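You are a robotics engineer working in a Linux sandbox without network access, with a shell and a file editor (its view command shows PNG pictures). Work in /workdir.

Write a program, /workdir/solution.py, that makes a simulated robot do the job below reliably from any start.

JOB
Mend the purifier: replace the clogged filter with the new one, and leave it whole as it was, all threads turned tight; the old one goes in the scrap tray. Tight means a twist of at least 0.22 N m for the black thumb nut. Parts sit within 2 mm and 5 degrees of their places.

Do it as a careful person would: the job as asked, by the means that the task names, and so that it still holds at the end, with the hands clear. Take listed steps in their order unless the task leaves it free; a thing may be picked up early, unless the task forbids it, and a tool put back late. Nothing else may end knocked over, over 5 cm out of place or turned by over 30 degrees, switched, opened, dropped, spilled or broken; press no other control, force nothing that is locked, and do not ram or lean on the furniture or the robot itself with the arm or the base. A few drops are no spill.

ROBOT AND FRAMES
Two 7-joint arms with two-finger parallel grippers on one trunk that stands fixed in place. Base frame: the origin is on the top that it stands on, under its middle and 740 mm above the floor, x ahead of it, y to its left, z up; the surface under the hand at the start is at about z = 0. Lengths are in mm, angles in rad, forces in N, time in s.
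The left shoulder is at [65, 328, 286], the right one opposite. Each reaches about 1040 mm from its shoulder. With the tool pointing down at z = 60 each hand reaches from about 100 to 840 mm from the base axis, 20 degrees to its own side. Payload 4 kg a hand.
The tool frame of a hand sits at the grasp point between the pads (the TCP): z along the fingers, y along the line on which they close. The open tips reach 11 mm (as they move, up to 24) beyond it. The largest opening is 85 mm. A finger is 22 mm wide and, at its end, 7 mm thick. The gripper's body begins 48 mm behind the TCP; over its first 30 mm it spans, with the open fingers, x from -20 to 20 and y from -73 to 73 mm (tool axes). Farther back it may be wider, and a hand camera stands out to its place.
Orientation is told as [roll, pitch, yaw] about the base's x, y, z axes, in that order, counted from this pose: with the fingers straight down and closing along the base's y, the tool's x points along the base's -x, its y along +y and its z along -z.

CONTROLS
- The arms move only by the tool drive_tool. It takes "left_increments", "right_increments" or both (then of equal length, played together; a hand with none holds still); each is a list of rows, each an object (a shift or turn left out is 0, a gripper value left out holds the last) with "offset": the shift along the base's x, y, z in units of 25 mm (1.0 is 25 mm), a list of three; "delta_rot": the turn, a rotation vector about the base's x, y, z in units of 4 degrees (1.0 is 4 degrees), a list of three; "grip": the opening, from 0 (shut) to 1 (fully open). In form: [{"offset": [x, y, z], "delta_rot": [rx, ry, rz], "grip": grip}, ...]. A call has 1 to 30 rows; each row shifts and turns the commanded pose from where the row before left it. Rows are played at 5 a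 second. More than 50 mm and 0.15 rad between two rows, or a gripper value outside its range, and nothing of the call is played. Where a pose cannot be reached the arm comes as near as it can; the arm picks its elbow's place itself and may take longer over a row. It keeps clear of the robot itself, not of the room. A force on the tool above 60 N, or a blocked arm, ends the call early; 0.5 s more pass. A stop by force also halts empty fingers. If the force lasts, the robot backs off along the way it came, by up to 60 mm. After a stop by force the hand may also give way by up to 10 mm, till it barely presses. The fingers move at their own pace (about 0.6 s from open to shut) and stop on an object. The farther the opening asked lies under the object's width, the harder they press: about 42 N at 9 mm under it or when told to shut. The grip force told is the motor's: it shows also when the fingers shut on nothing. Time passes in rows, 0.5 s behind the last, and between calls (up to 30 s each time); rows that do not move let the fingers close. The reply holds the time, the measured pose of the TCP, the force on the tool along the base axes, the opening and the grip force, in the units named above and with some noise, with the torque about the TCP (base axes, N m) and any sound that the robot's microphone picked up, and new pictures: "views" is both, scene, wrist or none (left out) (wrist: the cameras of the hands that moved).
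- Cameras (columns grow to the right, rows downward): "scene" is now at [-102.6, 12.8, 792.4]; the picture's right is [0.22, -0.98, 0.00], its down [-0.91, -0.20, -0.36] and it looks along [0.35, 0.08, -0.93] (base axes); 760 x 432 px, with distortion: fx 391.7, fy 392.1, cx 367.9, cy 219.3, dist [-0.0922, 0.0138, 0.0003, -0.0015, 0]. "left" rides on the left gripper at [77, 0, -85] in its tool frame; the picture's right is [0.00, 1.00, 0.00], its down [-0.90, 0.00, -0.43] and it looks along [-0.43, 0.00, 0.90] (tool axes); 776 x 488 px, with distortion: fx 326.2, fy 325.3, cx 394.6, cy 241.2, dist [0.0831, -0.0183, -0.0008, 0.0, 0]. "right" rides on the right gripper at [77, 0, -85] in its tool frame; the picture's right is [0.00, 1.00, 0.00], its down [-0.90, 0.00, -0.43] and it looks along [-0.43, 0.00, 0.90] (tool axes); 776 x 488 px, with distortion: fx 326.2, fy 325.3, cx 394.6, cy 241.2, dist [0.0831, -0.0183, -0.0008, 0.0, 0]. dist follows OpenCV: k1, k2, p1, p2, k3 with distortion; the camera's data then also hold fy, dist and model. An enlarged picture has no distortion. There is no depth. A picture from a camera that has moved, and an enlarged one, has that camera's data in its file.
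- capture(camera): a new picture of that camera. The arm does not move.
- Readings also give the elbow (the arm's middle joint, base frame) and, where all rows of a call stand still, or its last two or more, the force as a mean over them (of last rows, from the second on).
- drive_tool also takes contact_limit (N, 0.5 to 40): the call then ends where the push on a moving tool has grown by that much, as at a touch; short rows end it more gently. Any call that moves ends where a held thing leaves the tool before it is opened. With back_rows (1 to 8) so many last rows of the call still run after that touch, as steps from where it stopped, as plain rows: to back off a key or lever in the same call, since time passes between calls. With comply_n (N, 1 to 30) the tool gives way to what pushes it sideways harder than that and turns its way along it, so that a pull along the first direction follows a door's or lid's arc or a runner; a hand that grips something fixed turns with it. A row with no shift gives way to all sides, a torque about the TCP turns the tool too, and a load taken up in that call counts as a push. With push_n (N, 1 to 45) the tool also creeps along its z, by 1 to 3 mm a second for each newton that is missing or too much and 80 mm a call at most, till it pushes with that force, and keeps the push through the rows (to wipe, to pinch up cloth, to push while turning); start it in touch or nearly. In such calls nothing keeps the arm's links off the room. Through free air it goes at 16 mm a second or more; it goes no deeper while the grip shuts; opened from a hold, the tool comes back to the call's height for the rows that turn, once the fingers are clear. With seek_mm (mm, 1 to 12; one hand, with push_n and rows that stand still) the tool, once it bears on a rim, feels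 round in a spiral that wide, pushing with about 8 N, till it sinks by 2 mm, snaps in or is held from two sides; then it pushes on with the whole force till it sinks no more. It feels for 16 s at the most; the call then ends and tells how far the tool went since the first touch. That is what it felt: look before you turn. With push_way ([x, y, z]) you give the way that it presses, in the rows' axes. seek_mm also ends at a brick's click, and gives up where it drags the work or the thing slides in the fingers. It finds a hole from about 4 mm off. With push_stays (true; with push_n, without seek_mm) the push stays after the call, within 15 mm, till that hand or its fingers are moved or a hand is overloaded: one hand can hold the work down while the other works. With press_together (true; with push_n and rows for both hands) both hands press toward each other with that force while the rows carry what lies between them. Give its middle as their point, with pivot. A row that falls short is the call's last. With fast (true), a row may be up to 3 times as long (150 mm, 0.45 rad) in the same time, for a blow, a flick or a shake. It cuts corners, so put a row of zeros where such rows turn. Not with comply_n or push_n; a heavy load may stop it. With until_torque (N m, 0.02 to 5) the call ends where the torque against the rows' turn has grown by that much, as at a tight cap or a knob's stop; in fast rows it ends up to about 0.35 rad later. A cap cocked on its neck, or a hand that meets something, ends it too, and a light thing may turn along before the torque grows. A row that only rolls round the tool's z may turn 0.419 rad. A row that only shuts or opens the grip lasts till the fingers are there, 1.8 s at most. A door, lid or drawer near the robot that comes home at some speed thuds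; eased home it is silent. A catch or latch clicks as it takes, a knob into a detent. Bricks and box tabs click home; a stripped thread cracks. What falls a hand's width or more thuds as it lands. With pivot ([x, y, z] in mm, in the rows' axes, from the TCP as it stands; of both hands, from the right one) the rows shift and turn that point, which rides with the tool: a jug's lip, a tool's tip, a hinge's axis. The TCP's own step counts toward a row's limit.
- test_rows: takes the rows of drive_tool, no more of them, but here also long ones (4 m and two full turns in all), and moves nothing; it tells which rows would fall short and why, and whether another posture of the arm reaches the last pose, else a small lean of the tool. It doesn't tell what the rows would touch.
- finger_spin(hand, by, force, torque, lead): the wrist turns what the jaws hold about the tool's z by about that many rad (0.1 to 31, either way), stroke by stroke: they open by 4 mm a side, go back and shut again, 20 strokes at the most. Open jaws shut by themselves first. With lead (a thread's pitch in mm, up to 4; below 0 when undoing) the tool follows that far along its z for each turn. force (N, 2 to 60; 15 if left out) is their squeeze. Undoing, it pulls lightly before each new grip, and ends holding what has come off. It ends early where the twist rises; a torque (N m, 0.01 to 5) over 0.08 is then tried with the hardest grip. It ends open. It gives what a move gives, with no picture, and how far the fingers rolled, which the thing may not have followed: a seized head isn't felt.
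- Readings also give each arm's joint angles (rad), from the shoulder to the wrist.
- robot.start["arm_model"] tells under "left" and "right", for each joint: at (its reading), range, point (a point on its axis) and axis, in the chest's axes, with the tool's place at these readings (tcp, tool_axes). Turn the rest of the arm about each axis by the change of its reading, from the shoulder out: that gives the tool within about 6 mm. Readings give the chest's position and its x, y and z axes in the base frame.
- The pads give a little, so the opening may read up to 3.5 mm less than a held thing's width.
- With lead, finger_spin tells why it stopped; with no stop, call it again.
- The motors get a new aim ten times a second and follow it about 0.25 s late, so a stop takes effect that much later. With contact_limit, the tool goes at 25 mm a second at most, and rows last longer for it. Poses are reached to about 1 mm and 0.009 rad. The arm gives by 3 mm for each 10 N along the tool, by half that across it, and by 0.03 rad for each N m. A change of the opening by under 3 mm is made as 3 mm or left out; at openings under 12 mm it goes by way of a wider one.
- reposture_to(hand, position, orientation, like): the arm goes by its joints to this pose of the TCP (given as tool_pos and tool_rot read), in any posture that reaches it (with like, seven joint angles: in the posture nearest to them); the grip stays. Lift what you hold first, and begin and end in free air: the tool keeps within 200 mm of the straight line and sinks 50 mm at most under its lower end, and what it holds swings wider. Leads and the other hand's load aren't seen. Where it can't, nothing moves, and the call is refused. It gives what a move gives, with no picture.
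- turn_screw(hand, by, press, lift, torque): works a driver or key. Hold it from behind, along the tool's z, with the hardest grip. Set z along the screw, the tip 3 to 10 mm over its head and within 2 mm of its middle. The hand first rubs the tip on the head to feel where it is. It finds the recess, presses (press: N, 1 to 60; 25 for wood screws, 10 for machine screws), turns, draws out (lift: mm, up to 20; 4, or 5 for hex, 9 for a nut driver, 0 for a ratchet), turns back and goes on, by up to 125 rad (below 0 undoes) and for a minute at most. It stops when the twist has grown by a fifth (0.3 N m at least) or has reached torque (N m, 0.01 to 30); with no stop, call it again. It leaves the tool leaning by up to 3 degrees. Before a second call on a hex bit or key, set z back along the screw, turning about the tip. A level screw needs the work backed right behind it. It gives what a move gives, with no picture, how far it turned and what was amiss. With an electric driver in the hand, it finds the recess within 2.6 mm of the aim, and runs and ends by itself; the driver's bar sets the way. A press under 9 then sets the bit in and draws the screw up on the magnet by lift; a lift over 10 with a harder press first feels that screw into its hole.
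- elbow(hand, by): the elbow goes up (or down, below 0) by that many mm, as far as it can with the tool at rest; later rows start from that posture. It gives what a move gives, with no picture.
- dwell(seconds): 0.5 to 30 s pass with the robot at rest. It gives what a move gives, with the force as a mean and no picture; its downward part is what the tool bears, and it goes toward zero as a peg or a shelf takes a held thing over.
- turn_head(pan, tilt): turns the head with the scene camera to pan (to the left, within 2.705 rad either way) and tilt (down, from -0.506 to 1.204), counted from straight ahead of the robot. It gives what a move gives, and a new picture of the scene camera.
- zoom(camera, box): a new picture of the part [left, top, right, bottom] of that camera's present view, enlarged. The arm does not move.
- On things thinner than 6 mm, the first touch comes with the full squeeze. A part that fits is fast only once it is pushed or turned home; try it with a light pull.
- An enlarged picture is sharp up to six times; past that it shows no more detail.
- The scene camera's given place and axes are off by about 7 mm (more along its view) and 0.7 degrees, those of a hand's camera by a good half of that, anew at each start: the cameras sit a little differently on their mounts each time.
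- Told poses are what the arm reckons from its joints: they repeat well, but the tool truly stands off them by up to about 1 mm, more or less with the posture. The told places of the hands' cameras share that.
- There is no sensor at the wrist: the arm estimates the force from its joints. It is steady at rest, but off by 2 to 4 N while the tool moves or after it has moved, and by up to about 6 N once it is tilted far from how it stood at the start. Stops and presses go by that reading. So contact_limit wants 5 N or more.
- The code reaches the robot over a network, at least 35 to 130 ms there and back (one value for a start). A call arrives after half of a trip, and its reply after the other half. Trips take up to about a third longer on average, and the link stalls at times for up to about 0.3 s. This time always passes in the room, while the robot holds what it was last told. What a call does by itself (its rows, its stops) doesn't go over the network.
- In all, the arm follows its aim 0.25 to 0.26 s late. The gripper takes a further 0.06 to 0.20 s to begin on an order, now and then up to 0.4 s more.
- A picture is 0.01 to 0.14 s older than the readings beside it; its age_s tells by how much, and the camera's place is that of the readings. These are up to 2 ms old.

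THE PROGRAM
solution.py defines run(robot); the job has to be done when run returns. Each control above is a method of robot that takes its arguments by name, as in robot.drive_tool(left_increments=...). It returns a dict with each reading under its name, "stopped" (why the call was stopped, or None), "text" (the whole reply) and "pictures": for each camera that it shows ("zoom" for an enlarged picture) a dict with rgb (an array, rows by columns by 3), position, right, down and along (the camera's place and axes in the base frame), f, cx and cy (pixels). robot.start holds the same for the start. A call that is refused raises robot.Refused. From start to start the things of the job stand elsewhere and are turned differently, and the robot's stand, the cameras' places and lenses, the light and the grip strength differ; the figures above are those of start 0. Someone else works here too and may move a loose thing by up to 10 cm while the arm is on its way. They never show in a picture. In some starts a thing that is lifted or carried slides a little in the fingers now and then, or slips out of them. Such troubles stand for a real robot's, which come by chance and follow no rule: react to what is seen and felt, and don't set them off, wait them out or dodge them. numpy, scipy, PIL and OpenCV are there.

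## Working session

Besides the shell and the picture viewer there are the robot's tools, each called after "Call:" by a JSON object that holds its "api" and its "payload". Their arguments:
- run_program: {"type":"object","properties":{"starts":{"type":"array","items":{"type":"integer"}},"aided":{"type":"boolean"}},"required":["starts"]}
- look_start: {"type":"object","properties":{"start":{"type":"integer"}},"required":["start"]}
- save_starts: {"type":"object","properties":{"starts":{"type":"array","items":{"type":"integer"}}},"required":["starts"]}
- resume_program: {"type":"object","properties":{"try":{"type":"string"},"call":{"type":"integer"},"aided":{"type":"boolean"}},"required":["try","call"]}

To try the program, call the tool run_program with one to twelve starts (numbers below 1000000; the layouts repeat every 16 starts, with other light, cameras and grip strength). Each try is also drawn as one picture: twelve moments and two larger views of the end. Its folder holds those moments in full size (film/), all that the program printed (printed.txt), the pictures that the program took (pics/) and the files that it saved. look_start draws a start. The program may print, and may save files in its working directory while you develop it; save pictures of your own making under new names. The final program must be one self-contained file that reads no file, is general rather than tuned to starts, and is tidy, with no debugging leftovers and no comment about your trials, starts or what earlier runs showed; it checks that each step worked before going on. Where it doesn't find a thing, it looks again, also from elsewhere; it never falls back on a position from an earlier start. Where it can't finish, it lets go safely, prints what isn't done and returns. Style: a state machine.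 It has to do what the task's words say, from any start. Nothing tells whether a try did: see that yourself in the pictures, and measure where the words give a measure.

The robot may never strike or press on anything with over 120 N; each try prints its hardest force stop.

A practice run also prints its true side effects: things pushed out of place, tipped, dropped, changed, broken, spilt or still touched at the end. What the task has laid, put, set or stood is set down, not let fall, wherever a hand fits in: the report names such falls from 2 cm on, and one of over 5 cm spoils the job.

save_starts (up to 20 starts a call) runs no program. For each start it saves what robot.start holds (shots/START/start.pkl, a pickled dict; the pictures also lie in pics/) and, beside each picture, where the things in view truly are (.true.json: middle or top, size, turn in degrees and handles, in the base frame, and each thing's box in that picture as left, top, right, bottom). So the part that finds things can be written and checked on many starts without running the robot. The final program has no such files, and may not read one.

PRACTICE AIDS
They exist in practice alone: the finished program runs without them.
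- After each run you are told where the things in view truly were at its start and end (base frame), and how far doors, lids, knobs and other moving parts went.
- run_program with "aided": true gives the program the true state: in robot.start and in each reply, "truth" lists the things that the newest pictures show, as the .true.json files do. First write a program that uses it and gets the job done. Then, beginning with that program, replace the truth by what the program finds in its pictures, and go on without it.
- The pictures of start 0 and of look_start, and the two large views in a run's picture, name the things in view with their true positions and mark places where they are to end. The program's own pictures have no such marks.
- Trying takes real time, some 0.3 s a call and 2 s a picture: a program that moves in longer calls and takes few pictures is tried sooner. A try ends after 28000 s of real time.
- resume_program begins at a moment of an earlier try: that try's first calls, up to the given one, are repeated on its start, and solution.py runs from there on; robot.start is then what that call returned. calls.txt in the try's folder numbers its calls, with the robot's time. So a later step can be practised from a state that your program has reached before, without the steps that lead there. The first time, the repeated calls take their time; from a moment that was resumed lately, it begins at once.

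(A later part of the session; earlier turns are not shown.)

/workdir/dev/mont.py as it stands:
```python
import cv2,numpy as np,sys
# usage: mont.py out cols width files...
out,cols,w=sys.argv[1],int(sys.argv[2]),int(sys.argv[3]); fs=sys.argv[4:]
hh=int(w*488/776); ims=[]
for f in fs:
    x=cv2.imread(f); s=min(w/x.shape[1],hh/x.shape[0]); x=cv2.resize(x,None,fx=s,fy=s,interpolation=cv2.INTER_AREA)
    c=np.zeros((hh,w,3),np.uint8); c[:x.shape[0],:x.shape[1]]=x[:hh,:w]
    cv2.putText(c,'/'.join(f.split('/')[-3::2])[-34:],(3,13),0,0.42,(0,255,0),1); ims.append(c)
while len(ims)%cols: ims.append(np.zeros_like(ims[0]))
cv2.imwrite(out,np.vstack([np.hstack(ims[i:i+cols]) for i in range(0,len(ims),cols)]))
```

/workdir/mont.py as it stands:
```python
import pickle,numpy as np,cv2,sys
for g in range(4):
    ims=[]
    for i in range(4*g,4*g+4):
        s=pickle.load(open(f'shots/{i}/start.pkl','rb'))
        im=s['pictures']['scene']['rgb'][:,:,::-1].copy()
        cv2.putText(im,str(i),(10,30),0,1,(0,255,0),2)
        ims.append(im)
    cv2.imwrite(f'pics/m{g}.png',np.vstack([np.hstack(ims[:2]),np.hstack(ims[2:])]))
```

Call:
{"api": "run_program", "payload": {"starts": [0,6,7,10,14,15], "aided": true}}

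```text
start 0: the program ran to its end; ended at 613 s after 177 calls; force stops 0; side effects: none; picture: runs/021_start0/film.png
truly, at the start (base frame, mm): blue purifier housing middle [230.0, 61.0, 51.0], turned -73.0 degrees; new filter middle [209.0, 206.0, 20.0], turned 58.0 degrees; steel filter guard middle [230.0, 61.0, 62.0], turned -73.0 degrees; black thumb nut middle [230.0, 61.0, 99.0], turned -73.0 degrees; clogged filter middle [230.0, 61.0, 54.0], turned -73.0 degrees; scrap top [226.0, -160.0, 4.0], turned -54.0 degrees; leaflet middle [462.0, -80.0, 133.0], turned -82.0 degrees; small white push button middle [303.0, 480.0, 18.0], turned -90.0 degrees; scrap tray middle [226.0, -160.0, 18.0], turned -54.0 degrees; yellow push button middle [228.0, 445.0, 18.0], turned -90.0 degrees; leaflet middle [466.0, 720.0, 133.0], turned -90.0 degrees
truly, at the end (base frame, mm): blue purifier housing middle [231.0, 61.0, 51.0], turned -73.0 degrees; new filter middle [231.0, 62.0, 54.0], turned 62.0 degrees; steel filter guard middle [231.0, 61.0, 62.0], turned -65.0 degrees; black thumb nut middle [231.0, 61.0, 99.0], turned -130.0 degrees; clogged filter middle [226.0, -161.0, 24.0], turned -79.0 degrees; scrap top [226.0, -160.0, 4.0], turned -54.0 degrees; leaflet middle [462.0, -80.0, 133.0], turned -82.0 degrees; scrap tray middle [226.0, -160.0, 18.0], turned -54.0 degrees
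withdraw: the right hand did not arrive (out of reach)
The purifier is mended.

start 6: the program ran to its end; ended at 298 s after 63 calls; force stops 0; side effects: ft nut is still touched; picture: runs/021_start6/film.png
truly, at the start (base frame, mm): blue purifier housing middle [206.0, 57.0, 51.0], turned -122.0 degrees; new filter middle [49.0, 184.0, 20.0], turned 122.0 degrees; steel filter guard middle [206.0, 57.0, 62.0], turned -122.0 degrees; black thumb nut middle [206.0, 57.0, 99.0], turned -122.0 degrees; clogged filter middle [206.0, 57.0, 54.0], turned -122.0 degrees; scrap top [82.0, -166.0, 4.0], turned -76.0 degrees; leaflet middle [444.0, 141.0, 133.0], turned -100.0 degrees; small white push button middle [303.0, 480.0, 18.0], turned -90.0 degrees; yellow push button middle [228.0, 445.0, 18.0], turned -90.0 degrees; scrap tray middle [82.0, -166.0, 18.0], turned -76.0 degrees; leaflet middle [467.0, 720.0, 133.0], turned -90.0 degrees
truly, at the end (base frame, mm): blue purifier housing middle [207.0, 57.0, 51.0], turned -122.0 degrees; new filter middle [49.0, 184.0, 20.0], turned 122.0 degrees; steel filter guard middle [207.0, 57.0, 62.0], turned -122.0 degrees; black thumb nut middle [243.0, 201.0, 9.0], turned -129.0 degrees; clogged filter middle [207.0, 57.0, 54.0], turned -122.0 degrees; scrap top [82.0, -166.0, 4.0], turned -76.0 degrees; leaflet middle [444.0, 141.0, 133.0], turned -100.0 degrees; yellow push button middle [228.0, 445.0, 18.0], turned -90.0 degrees; small white push button middle [303.0, 480.0, 18.0], turned -90.0 degrees; blue push button middle [228.0, 515.0, 18.0], turned -90.0 degrees; yellow push button middle [68.0, 515.0, 18.0], turned -90.0 degrees; scrap tray middle [82.0, -166.0, 18.0], turned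 -76.0 degrees
undo_nut: the thumb nut is not in the fingers
undo_nut: the thumb nut is not in the fingers
undo_nut: the thumb nut is not in the fingers
undo_nut: the thumb nut is not in the fingers
undo_nut: the thumb nut is not in the fingers
undo_nut: the thumb nut is not in the fingers
Not done: undo the thumb nut and set it aside; take the guard off; put the clogged filter in the scrap tray; put the new filter on; put the guard back; put the thumb nut back; turn the thumb nut tight; take the hand clear

start 7: the program ran to its end; ended at 372 s after 111 calls; force stops 0; side effects: none; picture: runs/021_start7/film.png
truly, at the start (base frame, mm): blue purifier housing middle [203.0, 77.0, 51.0], turned -117.0 degrees; new filter middle [70.0, 236.0, 20.0], turned 166.0 degrees; steel filter guard middle [203.0, 77.0, 62.0], turned -117.0 degrees; black thumb nut middle [203.0, 77.0, 99.0], turned -117.0 degrees; scrap top [129.0, -114.0, 4.0], turned -95.0 degrees; leaflet middle [408.0, -4.0, 133.0], turned -90.0 degrees; small white push button middle [303.0, 480.0, 18.0], turned -90.0 degrees; leaflet middle [467.0, 720.0, 133.0], turned -90.0 degrees; yellow push button middle [228.0, 445.0, 18.0], turned -90.0 degrees; blue push button middle [228.0, 515.0, 18.0], turned -90.0 degrees; scrap tray middle [129.0, -114.0, 18.0], turned -95.0 degrees
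truly, at the end (base frame, mm): blue purifier housing middle [204.0, 76.0, 51.0], turned -117.0 degrees; new filter middle [70.0, 236.0, 20.0], turned 166.0 degrees; steel filter guard middle [203.0, 76.0, 62.0], turned -117.0 degrees; scrap top [129.0, -114.0, 4.0], turned -95.0 degrees; yellow push button middle [228.0, 445.0, 18.0], turned -90.0 degrees; small white push button middle [303.0, 480.0, 18.0], turned -90.0 degrees; blue push button middle [228.0, 515.0, 18.0], turned -90.0 degrees; leaflet middle [408.0, -4.0, 133.0], turned -90.0 degrees; yellow push button middle [68.0, 515.0, 18.0], turned -90.0 degrees; scrap tray middle [129.0, -114.0, 18.0], turned -95.0 degrees
undo_nut: the thumb nut is not in the fingers
undo_nut: the thumb nut is not in the fingers
undo_nut: the thumb nut is not in the fingers
undo_nut: the thumb nut is not in the fingers
undo_nut: the thumb nut is not in the fingers
undo_nut: the thumb nut is not in the fingers
Not done: undo the thumb nut and set it aside; take the guard off; put the clogged filter in the scrap tray; put the new filter on; put the guard back; put the thumb nut back; turn the thumb nut tight; take the hand clear

start 10: the program ran to its end; ended at 117 s after 84 calls; force stops 0; side effects: none; picture: runs/021_start10/film.png
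truly, at the start (base frame, mm): blue purifier housing middle [178.0, -104.0, 51.0], turned 69.0 degrees; new filter middle [183.0, -265.0, 20.0], turned 94.0 degrees; steel filter guard middle [178.0, -104.0, 62.0], turned 69.0 degrees; black thumb nut middle [178.0, -104.0, 99.0], turned 69.0 degrees; scrap top [11.0, -148.0, 4.0], turned 83.0 degrees; red push button middle [102.0, -565.0, 18.0], turned 90.0 degrees
truly, at the end (base frame, mm): blue purifier housing middle [178.0, -104.0, 51.0], turned 69.0 degrees; new filter middle [183.0, -265.0, 20.0], turned 94.0 degrees; steel filter guard middle [178.0, -104.0, 62.0], turned 69.0 degrees; black thumb nut middle [178.0, -104.0, 99.0], turned 69.0 degrees; scrap top [11.0, -148.0, 4.0], turned 83.0 degrees; scrap tray middle [11.0, -148.0, 18.0], turned 83.0 degrees; leaflet middle [-190.0, -142.0, 133.0], turned 96.0 degrees; red push button middle [182.0, -495.0, 18.0], turned 90.0 degrees; yellow push button middle [22.0, -495.0, 18.0], turned 90.0 degrees
measure: the purifier is not in sight
measure: the purifier is not in sight
measure: the purifier is not in sight
measure: the purifier is not in sight
measure: the purifier is not in sight
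measure: the purifier is not in sight
Not done: measure the purifier's place; undo the thumb nut and set it aside; take the guard off; put the clogged filter in the scrap tray; put the new filter on; put the guard back; put the thumb nut back; turn the thumb nut tight; take the hand clear

start 14: the program ran to its end; ended at 509 s after 277 calls; force stops 0; side effects: none; picture: runs/021_start14/film.png
truly, at the start (base frame, mm): blue purifier housing middle [77.0, -160.0, 51.0], turned 90.0 degrees; new filter middle [160.0, -322.0, 20.0], turned -120.0 degrees; steel filter guard middle [77.0, -160.0, 62.0], turned 90.0 degrees; black thumb nut middle [77.0, -160.0, 99.0], turned 90.0 degrees; scrap top [166.0, 52.0, 4.0], turned 122.0 degrees
truly, at the end (base frame, mm): blue purifier housing middle [77.0, -160.0, 51.0], turned 90.0 degrees; new filter middle [160.0, -322.0, 20.0], turned -120.0 degrees; steel filter guard middle [212.0, -97.0, 28.0], turned 49.0 degrees; black thumb nut middle [210.0, -216.0, 9.0], turned 151.0 degrees; clogged filter middle [165.0, 53.0, 24.0], turned 94.0 degrees; scrap top [166.0, 52.0, 4.0], turned 122.0 degrees; red push button middle [182.0, -495.0, 18.0], turned 90.0 degrees; blue push button middle [102.0, -495.0, 18.0], turned 90.0 degrees; yellow push button middle [22.0, -495.0, 18.0], turned 90.0 degrees; red push button middle [102.0, -565.0, 18.0], turned 90.0 degrees; blue push button middle [22.0, -565.0, 18.0], turned 90.0 degrees; small white push button middle [-53.0, -530.0, 18.0], turned 90.0 degrees; scrap tray middle [166.0, 52.0, 18.0], turned 122.0 degrees; leaflet middle [-210.0, -56.0, 133.0], turned 88.0 degrees
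undo_nut: no room for the thumb nut
undo_nut: no room for the thumb nut
undo_nut: no room for the thumb nut
undo_nut: no room for the thumb nut
fit_new_filter: the new filter is not in sight
fit_new_filter: the new filter is not in sight
fit_new_filter: the new filter is not in sight
fit_new_filter: the new filter is not in sight
fit_new_filter: the new filter is not in sight
fit_new_filter: the new filter is not in sight
Not done: put the new filter on; put the guard back; put the thumb nut back; turn the thumb nut tight; take the hand clear

start 15: the program ran to its end; ended at 588 s after 194 calls; force stops 0; side effects: none; picture: runs/021_start15/film.png
truly, at the start (base frame, mm): blue purifier housing middle [72.0, 187.0, 51.0], turned -111.0 degrees; new filter middle [228.0, 146.0, 20.0], turned -20.0 degrees; steel filter guard middle [72.0, 187.0, 62.0], turned -111.0 degrees; black thumb nut middle [72.0, 187.0, 99.0], turned -111.0 degrees; scrap top [137.0, -24.0, 4.0], turned 82.0 degrees; leaflet middle [466.0, 720.0, 133.0], turned -90.0 degrees; leaflet middle [461.0, 107.0, 133.0], turned -110.0 degrees; small white push button middle [303.0, 480.0, 18.0], turned -90.0 degrees; blue push button middle [228.0, 515.0, 18.0], turned -90.0 degrees; wooden controller case middle [178.0, 720.0, 29.0], turned -90.0 degrees; yellow push button middle [228.0, 445.0, 18.0], turned -90.0 degrees; scrap tray middle [137.0, -24.0, 18.0], turned 82.0 degrees; yellow push button middle [68.0, 515.0, 18.0], turned -90.0 degrees; steel joystick unit middle [248.0, 955.0, 36.0], turned -85.0 degrees
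truly, at the end (base frame, mm): blue purifier housing middle [72.0, 187.0, 51.0], turned -111.0 degrees; new filter middle [228.0, 146.0, 20.0], turned -20.0 degrees; steel filter guard middle [282.0, 229.0, 28.0], turned 12.0 degrees; clogged filter middle [72.0, 187.0, 54.0], turned -111.0 degrees; scrap top [137.0, -24.0, 4.0], turned 82.0 degrees; scrap tray middle [137.0, -24.0, 18.0], turned 82.0 degrees; yellow push button middle [68.0, 515.0, 18.0], turned -90.0 degrees; blue push button middle [228.0, 515.0, 18.0], turned -90.0 degrees; small white push button middle [303.0, 480.0, 18.0], turned -90.0 degrees; leaflet middle [461.0, 107.0, 133.0], turned -110.0 degrees
undo_nut: no room for the thumb nut
scrap_old_filter: the purifier housing is not in sight
scrap_old_filter: the purifier housing is not in sight
scrap_old_filter: the purifier housing is not in sight
scrap_old_filter: the purifier housing is not in sight
scrap_old_filter: the purifier housing is not in sight
scrap_old_filter: the purifier housing is not in sight
Not done: put the clogged filter in the scrap tray; put the new filter on; put the guard back; put the thumb nut back; turn the thumb nut tight; take the hand clear
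```

```bash
cd /workdir; c(){ sed -E 's/ F \[[^]]*\]//; s/purhou/H/; s/(newfil|filgua|clofil|scrtra):\[[^]]*\]z[0-9-]+y[0-9-]+//g; s/stopped in row/row/' | cut -c1-${1:-230}; }; echo 0; sed -n '/===== tighten/,$p' runs/021_start0/log.txt | cut -c1-210; echo 6; grep -B7 -m1 "PRINT" runs/021_start6/log.txt | c 300; echo 7; grep -B8 -m1 "PRINT" runs/021_start7/log.txt | c 300
```

```text
0
===== tighten
151 t464 finger_spin r by=25.0 force=20.0 lead=1.25 torque=0.25 [230.7, 61.1, 121.9] [0.01, 0.003, 0.763] F [0.9, -1.1, 0.9] Mz 0.11 gap 52.8 0.0 q [1.6, 0.6, 0.7, 1.9, -0.5, 0.9, -3.0] 17.453 
152 t524 finger_spin r by=25.0 force=20.0 lead=1.25 torque=0.25 [230.8, 61.4, 120.4] [-0.007, -0.003, 0.754] F [0.4, -1.8, 0.5] Mz -0.03 gap 52.1 0.0 q [1.7, 0.6, 0.7, 1.9, -0.5, 0.9, -3.1] 12.566 
153 t576 finger_spin r by=25.0 force=20.0 lead=1.25 torque=0.25 [230.6, 61.6, 119.6] [0.009, 0.002, -2.936] F [1.0, -0.7, -0.1] Mz -0.16 gap 52.1 0.0 q [1.1, 0.5, -0.0, 1.8, 0.0, 0.8, -1.0] 7.679 STOP the twist
154 t577 drive_tool r 3 rows [230.6, 61.4, 164.9] [0.002, 0.004, -2.936] F [0.0, -1.2, -1.0] Mz -0.05 gap 56.1 0.0 q [1.1, 0.4, -0.0, 1.8, 0.0, 0.9, -1.0]  
155   test every row is in reach
156 t578 drive_tool r 3 rows [230.9, 60.9, 165.0] [0.002, 0.001, -3.129] F [0.4, -0.2, -1.0] Mz -0.07 gap 56.1 0.1 q [1.2, 0.4, 0.0, 1.8, -0.0, 0.9, -1.1]  
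157 capture {'camera': 'right'} purhou:[231.0, 61.0]z0y-72 newfil:[231.0, 62.0]z34y62 filgua:[231.0, 61.0]z34y-65 thunut:[231.0, 61.0]z90y-123 clofil:[226.0, -161.0]z4y-79 scrtra:[226.0, -160.0]z0y-54
   FIND purifier housing [231.2, 61.5, 0.0] yaw 17 sup 0.93 err [0.2, 0.5, 0.0] 0.1s
158 t580 drive_tool r 3 rows [230.8, 62.1, 142.0] [0.002, 0.002, -3.127] F [0.7, -1.1, 2.2] Mz 0.02 gap 56.1 0.1 q [1.2, 0.5, 0.0, 1.8, -0.0, 0.8, -1.1]  
159 t581 drive_tool r 1 rows [230.9, 61.1, 141.6] [0.002, 0.002, -3.127] F [-0.3, -0.7, 1.1] Mz -0.02 gap 56.1 0.1 q [1.2, 0.5, 0.0, 1.8, -0.0, 0.8, -1.1]  
160 t583 drive_tool r 9 rows contact_limit=10.0 [230.8, 61.3, 119.3] [0.002, 0.002, -3.127] F [1.6, -0.8, 1.6] Mz 0.08 gap 56.1 0.0 q [1.2, 0.5, 0.0, 1.8, -0.0, 0.8, -1.1]  
161 t585 drive_tool r 1 rows [231.0, 61.4, 119.5] [0.002, 0.002, -3.135] F [0.5, -2.0, 3.0] Mz 0.13 gap 36.0 41.8 q [1.2, 0.5, 0.0, 1.8, -0.0, 0.8, -1.1]  
162 t587 dwell r seconds=2.0 [231.1, 61.3, 119.5] [0.002, 0.002, -3.135] F [1.6, -2.6, 2.3] Mz -0.07 gap 36.0 41.7 q [1.2, 0.5, 0.0, 1.8, -0.0, 0.8, -1.1]  
163 t588 drive_tool r 3 rows push_n=10.0 [231.1, 61.2, 119.5] [0.002, 0.004, 3.075] F [0.2, -4.9, 11.7] Mz 0.51 gap 36.0 42.0 q [1.2, 0.5, 0.0, 1.9, -0.0, 0.8, -1.2]  
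164 t591 dwell r seconds=2.0 [231.1, 61.3, 119.4] [0.002, 0.003, 3.066] F [-0.1, -5.0, 10.6] Mz 0.3 gap 36.0 41.6 q [1.2, 0.5, 0.0, 1.8, -0.0, 0.8, -1.2]  
165 t592 drive_tool r 3 rows push_n=10.0 [231.5, 61.2, 118.8] [0.002, -0.002, 2.986] F [0.9, -4.6, 8.7] Mz 0.52 gap 36.0 41.8 q [1.2, 0.5, 0.1, 1.8, -0.0, 0.8, -1.3]  
166 t595 dwell r seconds=2.0 [231.5, 61.2, 118.7] [0.002, -0.001, 2.977] F [0.6, -4.5, 7.0] Mz 0.3 gap 36.0 42.2 q [1.2, 0.5, 0.1, 1.8, -0.0, 0.8, -1.3]  
167 t596 drive_tool r 3 rows push_n=10.0 [231.9, 60.9, 118.0] [0.002, -0.002, 2.89] F [1.2, -4.7, 8.0] Mz 0.4 gap 35.6 41.5 q [1.2, 0.5, 0.1, 1.9, -0.1, 0.8, -1.3]  
168 t598 dwell r seconds=2.0 [231.9, 60.9, 117.9] [0.004, 0.0, 2.882] F [0.8, -4.4, 6.5] Mz 0.23 gap 35.6 41.2 q [1.2, 0.5, 0.1, 1.9, -0.1, 0.8, -1.4]  
169 t600 drive_tool r 3 rows push_n=10.0 [232.0, 60.9, 117.2] [0.0, 0.002, 2.791] F [-0.9, -3.1, 8.9] Mz 0.2 gap 35.3 39.7 q [1.2, 0.5, 0.1, 1.9, -0.1, 0.8, -1.4]  
170 t602 dwell r seconds=2.0 [232.0, 60.9, 117.2] [0.0, 0.0, 2.786] F [-0.9, -2.3, 8.3] Mz -0.01 gap 35.3 39.4 q [1.2, 0.5, 0.1, 1.9, -0.1, 0.8, -1.4]  
171 t604 drive_tool r 3 rows push_n=10.0 [231.8, 60.9, 116.8] [-0.002, 0.002, 2.716] F [0.4, -4.9, 10.8] Mz 0.47 gap 34.6 38.4 q [1.3, 0.5, 0.1, 1.9, -0.1, 0.8, -1.5]  
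172 t606 dwell r seconds=2.0 [231.8, 60.9, 116.7] [0.0, 0.002, 2.705] F [0.0, -5.5, 10.0] Mz 0.12 gap 34.6 38.0 q [1.3, 0.5, 0.1, 1.9, -0.1, 0.8, -1.5]  
173 t608 drive_tool r 1 rows [231.5, 60.8, 116.5] [0.0, 0.002, 2.705] F [0.0, -1.6, 1.4] Mz 0.08 gap 56.1 0.1 q [1.3, 0.5, 0.1, 1.9, -0.1, 0.8, -1.5]  
174 t610 dwell r seconds=2.0 [231.6, 60.8, 116.5] [0.0, 0.002, 2.705] F [-0.1, -1.5, 1.2] Mz 0.08 gap 56.1 0.1 q [1.3, 0.5, 0.1, 1.9, -0.1, 0.8, -1.5]  
===== withdraw
175 t612 drive_tool r 7 rows [231.8, 61.0, 253.7] [0.002, 0.002, 2.696] F [0.5, -1.6, -1.4] Mz 0.11 gap 60.1 0.0 q [1.3, 0.3, 0.2, 1.6, -0.1, 1.2, -1.5]  
PRINT withdraw: the right hand did not arrive (out of reach)
===== withdraw
176 t613 drive_tool r 1 rows [231.4, 60.7, 259.5] [0.002, 0.002, 2.696] F [1.1, -1.7, -1.9] Mz -0.12 gap 60.1 0.1 q [1.3, 0.3, 0.2, 1.6, -0.1, 1.2, -1.5]  
177 capture {'camera': 'right'} purhou:[231.0, 61.0]z0y-73 newfil:[231.0, 62.0]z34y62 filgua:[231.0, 61.0]z34y-65 thunut:[231.0, 61.0]z90y-130 clofil:[226.0, -161.0]z4y-79 scrtra:[226.0, -160.0]z0y-54
PRINT The purifier is mended.
6
32 t258 finger_spin r by=-25.0 force=25.0 lead=-1.25 [207.2, 57.4, 130.6] [0.007, 0.002, 1.897] Mz -0.01 gap 34.9 30.3 q [0.5, 0.9, -1.3, 1.8, 0.9, 1.2, 3.0] -12.566 STOP it has come off its thread and is still held
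33 t259 drive_tool r 1 rows [207.2, 57.4, 130.6] [0.007, 0.002, 1.897] Mz 0.0 gap 34.9 29.8 q [0.5, 0.9, -1.3, 1.8, 0.9, 1.2, 3.0]  
34 t260 drive_tool r 3 rows [207.2, 56.7, 165.2] [0.0, 0.004, 1.899] Mz 0.0 gap 34.9 29.9 q [0.4, 0.9, -1.4, 1.8, 0.9, 1.3, 3.0]  
35   test every row is in reach
36 t263 drive_tool r 11 rows [245.2, 192.2, 164.5] [0.004, 0.0, 0.658] Mz 0.11 gap 34.9 29.7 q [0.8, 0.9, -1.0, 1.3, 0.8, 1.3, 2.1]  
37 t264 drive_tool r 4 rows [245.6, 191.9, 71.0] [0.004, 0.0, 0.66] Mz 0.13 gap 34.9 30.4 q [0.8, 1.0, -0.9, 1.4, 0.9, 1.1, 2.0]  
38 t266 drive_tool r 14 rows contact_limit=7.0 [247.0, 192.7, 42.5] [0.005, -0.004, 0.66] Mz 0.07 gap 0.0 21.9 q [0.8, 1.1, -0.9, 1.4, 0.9, 1.1, 2.0]  STOP row 8 (right hand): the held thing left the tool; the commanded pose is now the measured one
PRINT undo_nut: the thumb nut is not in the fingers
7
79   test every row is in reach
80 t325 drive_tool r 19 rows [213.2, 299.4, 164.6] [0.007, -0.003, -2.84] Mz 0.0 gap 0.0 22.0 q [1.3, 0.9, -0.1, 0.8, 0.1, 1.4, -1.1]  STOP row 17 (right hand): the held thing left the tool; the commanded pose is now the measured one
81   test right hand would fall short: row 3, 4, 5, 6 (row 3: the arm would meet the other arm; short by 38.0 mm and 0.244 rad; another posture of the arm reaches the last pose)
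82   test right hand would fall short: row 3, 4, 5, 6, 7 (row 3: the arm would meet the other arm; short by 24.0 mm and 0.175 rad; another posture of the arm reaches the last pose)
83   test every row is in reach
84 t327 drive_tool r 9 rows [53.8, 144.0, 165.8] [-0.002, -0.004, 2.464] Mz 0.04 gap 0.0 22.1 q [1.7, 0.5, 0.2, 1.6, -0.1, 1.0, -2.2]  
85 t329 drive_tool r 4 rows [53.6, 144.2, 71.7] [0.001, 0.0, 2.465] Mz 0.17 gap 0.0 22.4 q [1.7, 0.7, 0.1, 1.7, -0.1, 0.7, -2.2]  
86 t332 drive_tool r 14 rows contact_limit=7.0 [54.0, 144.1, 23.9] [0.001, 0.0, 2.465] Mz 0.04 gap 0.0 22.0 q [1.7, 0.8, 0.1, 1.8, -0.1, 0.6, -2.1]  STOP row 14 (right hand): the force on the tool changed by as much as was asked; the commanded pose now lies on the row's line, as far along as 
PRINT undo_nut: the thumb nut is not in the fingers
```

```bash
cd /workdir; cat > dev/c.sh <<'EOF'
#!/bin/bash
# compact log filter
sed -E 's/ F \[[^]]*\]//; s/ Mz [-0-9.]+//; s/purhou/H/; s/(scrtra):\[[^]]*\]z[0-9-]+y[0-9-]+//g; s/stopped in row/row/; s/(left|right) hand would fall short: row [0-9, ]+/SHORT /; s/the arm would meet/meet/; s/ \(1 is at the shoulder\)//; s/\.0([],])/\1/g; s/drive_tool/drv/; s/\{.camera.: .[a-z]*.\}//; s/\((right|left) hand\): //; s/the force on the tool changed by as much.*/TOUCH/; s/; (another posture|no clear).*//' | cut -c1-${1:-200}
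EOF
chmod +x dev/c.sh; echo 7; sed -n '/come off/,/PRINT/p' runs/021_start7/log.txt | dev/c.sh | awk 'NR<12 || NR>38' | head -24; echo 14; sed -n '/come off/,$p' runs/021_start14/log.txt | dev/c.sh | grep -v "  test" | head -50
```

```text
7
34 t273 finger_spin r by=-25.0 force=25.0 lead=-1.25 [203.8, 75.3, 129.1] [-0.005, -0.01, 1.894] gap 35.2 28.5 q [0.5, 0.9, -1.3, 1.8, 0.9, 1.2, 3] -3.142 STOP it has come off its thread and is still 
35 t274 drv r 1 rows [203.7, 75.3, 129] [-0.005, -0.01, 1.894] gap 35.2 28.9 q [0.5, 0.9, -1.3, 1.8, 0.9, 1.2, 3]  
36 t275 drv r 3 rows [203.9, 75.8, 164.8] [0.005, -0.012, 1.894] gap 35.2 27.8 q [0.5, 0.9, -1.4, 1.8, 0.9, 1.3, 3]  
37   test every row is in reach
38 t278 drv r 9 rows [197.5, 228.4, 164.5] [0.002, 0, 0.92] gap 35.2 28.2 q [0.9, 1, -1, 1.2, 0.8, 1.4, 2.2]  
39 t279 drv r 4 rows [197.8, 228.8, 71.1] [0.002, 0, 0.922] gap 35.2 28.5 q [0.9, 1.1, -1, 1.3, 0.9, 1.2, 2.2]  
40 t282 drv r 14 rows contact_limit=7.0 [198.1, 228.7, 28.6] [0.002, -0.003, 0.92] gap 35.2 28.1 q [0.9, 1.1, -0.9, 1.3, 0.9, 1.1, 2.1]  STOP row 14 TOUCH
41 capture  H:[204, 76]z0y-117 newfil:[70, 236]z0y166 filgua:[203, 76]z34y-117 thunut:[198, 229]z0y-109 
42 capture  H:[204, 76]z0y-117 newfil:[70, 236]z0y166 filgua:[203, 76]z34y-117 thunut:[198, 229]z0y-109 
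   HELD thumb nut floor 0.0 got -4.0 felt 2.1 true 0.0 [(0.94, -4), (0.91, -4), (0.85, -10), (0.81, 5)]
43 t285 drv r 5 rows contact_limit=11.0 [197.9, 228.6, 28.6] [0.002, -0.003, 0.92] gap 35.2 28.3 q [0.9, 1.1, -0.9, 1.3, 0.9, 1.1, 2.1]  STOP row 5 TOUCH
66 t309 drv r 7 rows [269.6, 299.8, 165] [-0.005, 0, 0.269] gap 35.2 27.7 q [1, 1.1, -0.8, 0.7, 0.7, 1.5, 1.9]  
67   test every row is in reach
68 t312 drv r 9 rows [102.1, 143.2, 164.6] [-0.005, -0.003, -0.709] gap 35.2 28.0 q [1.1, 0.6, -0.6, 1.6, 0.4, 1.1, 0.6]  
69 t313 drv r 4 rows [101.7, 143.1, 70.9] [-0.005, -0.004, -0.707] gap 35.2 27.7 q [1.1, 0.8, -0.5, 1.7, 0.5, 0.8, 0.5]  
70 t316 drv r 14 rows contact_limit=7.0 [101.5, 143.7, 28.7] [-0.005, -0.004, -0.707] gap 35.2 28.0 q [1.2, 0.8, -0.5, 1.7, 0.6, 0.7, 0.5]  STOP row 14 TOUCH
71 capture  H:[204, 76]z0y-117 newfil:[70, 236]z0y166 filgua:[203, 76]z34y-117 thunut:[102, 144]z0y157 
72 capture  H:[204, 76]z0y-117 newfil:[70, 236]z0y166 filgua:[203, 76]z34y-117 thunut:[102, 144]z0y157 
   HELD thumb nut floor 0.0 got -3.4 felt 2.2 true 0.0 [(1, -3), (0.75, 4), (0.68, -18), (0.64, -17)]
73 t318 drv r 5 rows contact_limit=11.0 [101.7, 143.8, 28.7] [-0.005, -0.003, -0.709] gap 35.2 27.8 q [1.2, 0.8, -0.5, 1.7, 0.6, 0.7, 0.5]  STOP row 5 TOUCH
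74 capture  H:[204, 76]z0y-117 newfil:[70, 236]z0y166 filgua:[203, 76]z34y-117 thunut:[102, 144]z0y157 
75 capture  H:[204, 76]z0y-117 newfil:[70, 236]z0y166 filgua:[203, 76]z34y-117 thunut:[102, 144]z0y157 
   HELD thumb nut floor 0.0 got -3.5 felt 2.2 true 0.0 [(1, -3), (0.9, 5), (0.62, -8), (0.57, -15)]
76 t321 drv r 7 rows [102.3, 143.7, 165.1] [0.003, -0.002, -0.708] gap 35.2 28.0 q [1.1, 0.6, -0.6, 1.6, 0.4, 1, 0.6]  
14
34 t251 finger_spin l by=-25.0 force=25.0 lead=-1.25 [76.2, -160.2, 131.4] [0.021, 0, -1.51] gap 35.2 32.4 q [1.9, 0.6, 0.5, 1.6, -0.3, 1, -2.9] -12.566 STOP it has come off its thread and is still he
35 t252 drv l 1 rows [76.5, -160.1, 132.3] [0.003, 0, -1.51] gap 35.2 32.8 q [1.9, 0.6, 0.5, 1.6, -0.4, 1, -2.9]  
36 t253 drv l 3 rows [76.7, -160.9, 165.6] [0.003, 0, -1.51] gap 35.2 32.6 q [1.9, 0.6, 0.5, 1.6, -0.3, 1.1, -2.9]  
38 t256 drv l 11 rows [209.9, -168.6, 165.3] [-0.003, 0, -2.742] gap 35.2 32.9 q [1.4, 0.6, 0.2, 1.5, -0.1, 1.1, -1.6]  
39 t257 drv l 4 rows [210.1, -167.6, 71.5] [-0.003, 0, -2.75] gap 35.2 32.8 q [1.4, 0.8, 0.2, 1.6, -0.2, 0.8, -1.5]  
40 t260 drv l 14 rows contact_limit=7.0 [210.7, -169.1, 29.2] [-0.003, 0, -2.75] gap 35.2 32.9 q [1.4, 0.8, 0.2, 1.6, -0.2, 0.8, -1.5]  STOP row 14 TOUCH
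41 capture  H:[77, -160]z0y90 newfil:[160, -322]z0y-120 filgua:[77, -160]z34y90 thunut:[210, -169]z0y155TILT1 
42 capture  H:[77, -160]z0y90 newfil:[160, -322]z0y-120 filgua:[77, -160]z34y90 thunut:[210, -169]z0y155TILT1 
   HELD thumb nut floor 0.0 got -4.4 felt 2.7 true 0.0 [(0.97, -4), (0.78, -22), (0.77, -23), (0.61, -4)]
43 t263 drv l 5 rows contact_limit=11.0 [210.5, -167.9, 28.8] [0.003, -0.003, -2.751] gap 35.2 33.2 q [1.4, 0.8, 0.2, 1.6, -0.2, 0.7, -1.5]  STOP row 5 TOUCH
44 capture  H:[77, -160]z0y90 newfil:[160, -322]z0y-120 filgua:[77, -160]z34y90 thunut:[210, -168]z0y155 
45 capture  H:[77, -160]z0y90 newfil:[160, -322]z0y-120 filgua:[77, -160]z34y90 thunut:[210, -168]z0y155 
   HELD thumb nut floor 0.0 got -4.7 felt 2.3 true 0.0 [(1, -5), (0.66, -12), (0.64, -12), (0.45, -3)]
46 t265 drv l 7 rows [209.8, -168, 165.2] [-0.001, 0, -2.751] gap 35.2 32.9 q [1.4, 0.6, 0.2, 1.5, -0.1, 1.1, -1.6]  
48 t268 drv l 9 rows [209.8, -96.2, 165.6] [0, 0.003, 2.557] gap 35.2 32.9 q [1.2, 0.5, -0.1, 1.7, 0, 0.9, -0.7]  
49 t269 drv l 4 rows [209.6, -95.9, 71.5] [-0.002, 0.003, 2.559] gap 35.2 32.7 q [1.2, 0.6, -0, 1.8, 0.1, 0.7, -0.7]  
50 t272 drv l 14 rows contact_limit=7.0 [209.5, -95.7, 28.9] [-0.002, 0.003, 2.559] gap 35.2 32.6 q [1.2, 0.7, -0, 1.8, 0.1, 0.6, -0.7]  STOP row 13 TOUCH
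51 capture  H:[77, -160]z0y90 newfil:[160, -322]z0y-120 filgua:[77, -160]z34y90 thunut:[210, -95]z0y99TILT1 clofil:[77, -160]z34y90 
52 capture  H:[77, -160]z0y90 newfil:[160, -322]z0y-120 filgua:[77, -160]z34y90 thunut:[210, -95]z0y99TILT1 clofil:[77, -160]z34y90 
   HELD thumb nut floor 0.0 got -5.7 felt 2.4 true 0.0 [(0.97, -6), (0.94, -6), (0.67, -22), (0.58, -21)]
53 t274 drv l 5 rows contact_limit=11.0 [209.5, -95.9, 28.9] [-0.002, 0.003, 2.559] gap 35.2 33.1 q [1.2, 0.7, -0, 1.8, 0.1, 0.6, -0.7]  STOP row 5 TOUCH
54 capture  H:[77, -160]z0y90 newfil:[160, -322]z0y-120 filgua:[77, -160]z34y90 thunut:[210, -96]z0y99TILT1 clofil:[77, -160]z34y90 
55 capture  H:[77, -160]z0y90 newfil:[160, -322]z0y-120 filgua:[77, -160]z34y90 thunut:[210, -96]z0y99TILT1 clofil:[77, -160]z34y90 
   HELD thumb nut floor 0.0 got -5.6 felt 2.4 true 0.0 [(0.97, -6), (0.94, -6), (0.63, -9), (0.51, -19)]
56 t277 drv l 7 rows [209.5, -96, 165.3] [-0.002, 0.003, 2.559] gap 35.2 32.9 q [1.2, 0.5, -0.1, 1.7, 0, 0.9, -0.7]  
58 t279 drv l 8 rows [209.9, -216.2, 164.8] [0, 0, -2.876] gap 35.2 32.7 q [1.4, 0.7, 0.2, 1.3, -0.1, 1.2, -1.5]  
59 t281 drv l 4 rows [209.7, -216.1, 70.9] [0, -0.001, -2.876] gap 35.2 32.7 q [1.4, 0.8, 0.1, 1.4, -0.1, 0.9, -1.5]  
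60 t284 drv l 14 rows contact_limit=7.0 [210.3, -216.7, 28.9] [0, 0, -2.876] gap 35.2 32.3 q [1.4, 0.9, 0.1, 1.4, -0.1, 0.9, -1.5]  STOP row 14 TOUCH
61 capture  H:[77, -160]z0y90 newfil:[160, -322]z0y-120 filgua:[77, -160]z34y90 thunut:[210, -217]z0y148 
62 capture  H:[77, -160]z0y90 newfil:[160, -322]z0y-120 filgua:[77, -160]z34y90 thunut:[210, -217]z0y148 
   HELD thumb nut floor 0.0 got -4.0 felt 2.4 true 0.0 [(0.97, -5), (0.94, -4), (0.79, -2), (0.7, -2)]
63 t286 drv l 5 rows contact_limit=11.0 [210.5, -216.9, 28.9] [0.005, 0, -2.876] gap 35.2 32.8 q [1.4, 0.9, 0.1, 1.4, -0.1, 0.8, -1.5]  STOP row 5 TOUCH
64 capture  H:[77, -160]z0y90 newfil:[160, -322]z0y-120 filgua:[77, -160]z34y90 thunut:[211, -217]z0y148 
65 capture  H:[77, -160]z0y90 newfil:[160, -322]z0y-120 filgua:[77, -160]z34y90 thunut:[211, -217]z0y148 
   HELD thumb nut floor 0.0 got -4.2 felt 2.4 true 0.0 [(0.97, -4), (0.97, -5), (0.53, -16), (0.51, -9)]
66 t289 drv l 7 rows [210.9, -216.2, 165.2] [0.004, 0, -2.876] gap 35.2 33.0 q [1.4, 0.7, 0.2, 1.3, -0.1, 1.2, -1.5]  
PRINT undo_nut: no room for the thumb nut
===== undo_nut
68 t290 drv l 3 rows [209.9, -167, 165.3] [0.002, -0.002, -2.805] gap 35.2 33.0 q [1.4, 0.6, 0.2, 1.5, -0.1, 1.1, -1.5]  
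69 t292 drv l 4 rows [209.3, -166.9, 71.4] [0, -0.002, -2.805] gap 35.2 32.6 q [1.4, 0.8, 0.1, 1.6, -0.1, 0.8, -1.5]  
70 t295 drv l 14 rows contact_limit=7.0 [209.5, -167.4, 28.8] [0.002, -0.002, -2.805] gap 35.2 33.1 q [1.4, 0.8, 0.1, 1.6, -0.1, 0.7, -1.5]  STOP row 14 TOUCH
71 capture  H:[77, -160]z0y90 newfil:[160, -322]z0y-120 filgua:[77, -160]z34y90 thunut:[209, -167]z0y152 
72 capture  H:[77, -160]z0y90 newfil:[160, -322]z0y-120 filgua:[77, -160]z34y90 thunut:[209, -167]z0y152 
   HELD thumb nut floor 0.0 got -5.4 felt 2.3 true 0.0 [(0.97, -5), (0.94, -5), (0.78, -2), (0.53, -21)]
73 t297 drv l 5 rows contact_limit=11.0 [209.6, -167.6, 28.8] [0.005, 0, -2.805] gap 35.2 33.4 q [1.4, 0.8, 0.1, 1.6, -0.2, 0.7, -1.5]  STOP row 5 TOUCH
74 capture  H:[77, -160]z0y90 newfil:[160, -322]z0y-120 filgua:[77, -160]z34y90 thunut:[210, -168]z0y152 
75 capture  H:[77, -160]z0y90 newfil:[160, -322]z0y-120 filgua:[77, -160]z34y90 thunut:[209, -168]z0y152 
   HELD thumb nut floor 0.0 got -5.2 felt 2.3 true 0.0 [(0.97, -5), (0.59, -7), (0.56, -17), (0.43, -16)]
76 t300 drv l 7 rows [210, -167, 165.4] [-0.008, -0.004, -2.804] gap 35.2 32.7 q [1.4, 0.6, 0.2, 1.5, -0.1, 1.1, -1.5]  
78 t302 drv l 7 rows [210.4, -95.3, 165.3] [-0.007, 0, 2.76] gap 35.2 32.4 q [1.2, 0.5, -0, 1.7, 0, 1, -0.9]  
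```

```bash
cd /workdir; ls runs/021_start7/film runs/021_start7 | tr '\n' ' '; python dev/mont.py /tmp/m.png 3 640 $(ls runs/021_start7/film/* | tail -3) $(ls runs/021_start14/pics/*left.png | sed -n 8p) $(ls runs/021_start10/pics/*left.png | tail -1)  $(ls runs/021_start14/pics/*left.png | tail -1) $(ls runs/021_start15/pics/*right.png | tail -2) $(ls runs/021_start7/pics/*right.png | sed -n 8p); grep -E "FIND|drv|drive" runs/021_start10/log.txt | dev/c.sh | sed -n 8,20p
```

```text
runs/021_start7: calls.txt film film.png finds.pkl log.txt pics printed.txt solution.py  runs/021_start7/film: 00_0s.png 01_20s.png 02_22s.png 03_33s.png 04_38s.png 05_112s.png 06_183s.png 07_273s.png 08_289s.png 09_321s.png 10_339s.png 11_372s.png 9 t28 drv l 20 rows [169.9, -96, 239.4] [0, 0.005, -2.81] gap 85.1 0.0 q [0.9, 0.4, -0.6, 1.6, 0.3, 1.2, -1.9]  
   FIND purifier housing [182.6, -99.7, -1.5] yaw 69 sup 1.00 err [4.6, 4.3, -1.5] 0.1s
12 t30 drv l 4 rows [182.8, -99.3, 159.8] [0.005, 0, -3.002] gap 85.1 0.1 q [0.9, 0.6, -0.6, 1.7, 0.4, 1, -1.8]  
   FIND purifier housing [183.3, -100.2, -1.2] yaw 69 sup 0.93 err [5.3, 3.8, -1.2] 0.1s
15 t34 drv l 15 rows [183, -98.9, 200.3] [0, 0.002, 1.519] gap 85.1 0.0 q [0.6, 0.7, -1.1, 1.6, 0.7, 1.2, -0.3]  
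   FIND purifier housing [180.3, -107.9, -0.6] yaw 69 sup 1.00 err [2.3, -3.9, -0.6] 0.1s
18 t38 drv l 17 rows [179.3, -106.7, 160.1] [-0.003, 0.003, -0.508] gap 85.1 0.0 q [0.6, 1, -1.5, 1.7, 1.1, 1.4, 1.4]  
   FIND purifier housing none err None 0.1s
20 t39 drv l 1 rows [179.4, -107.2, 165.2] [-0.002, 0.003, -0.508] gap 85.1 0.1 q [0.6, 1, -1.5, 1.7, 1, 1.5, 1.4]  
22 t44 drv l 26 rows [179.4, -107.6, 240.2] [0.002, 0.002, 2.7] gap 85.1 0.0 q [0.8, 0.5, -0.8, 1.6, 0.4, 1.2, -1.2]  
   FIND purifier housing [183.6, -103.1, -1.3] yaw 69 sup 1.00 err [5.6, 0.9, -1.3] 0.1s
25 t46 drv l 6 rows [182.8, -102.4, 160.1] [0.005, -0.002, -2.988] gap 85.1 0.0 q [0.9, 0.6, -0.6, 1.7, 0.4, 1, -1.8]  
   FIND purifier housing [183.4, -100.2, -0.8] yaw 69 sup 0.93 err [5.4, 3.8, -0.8] 0.1s
```

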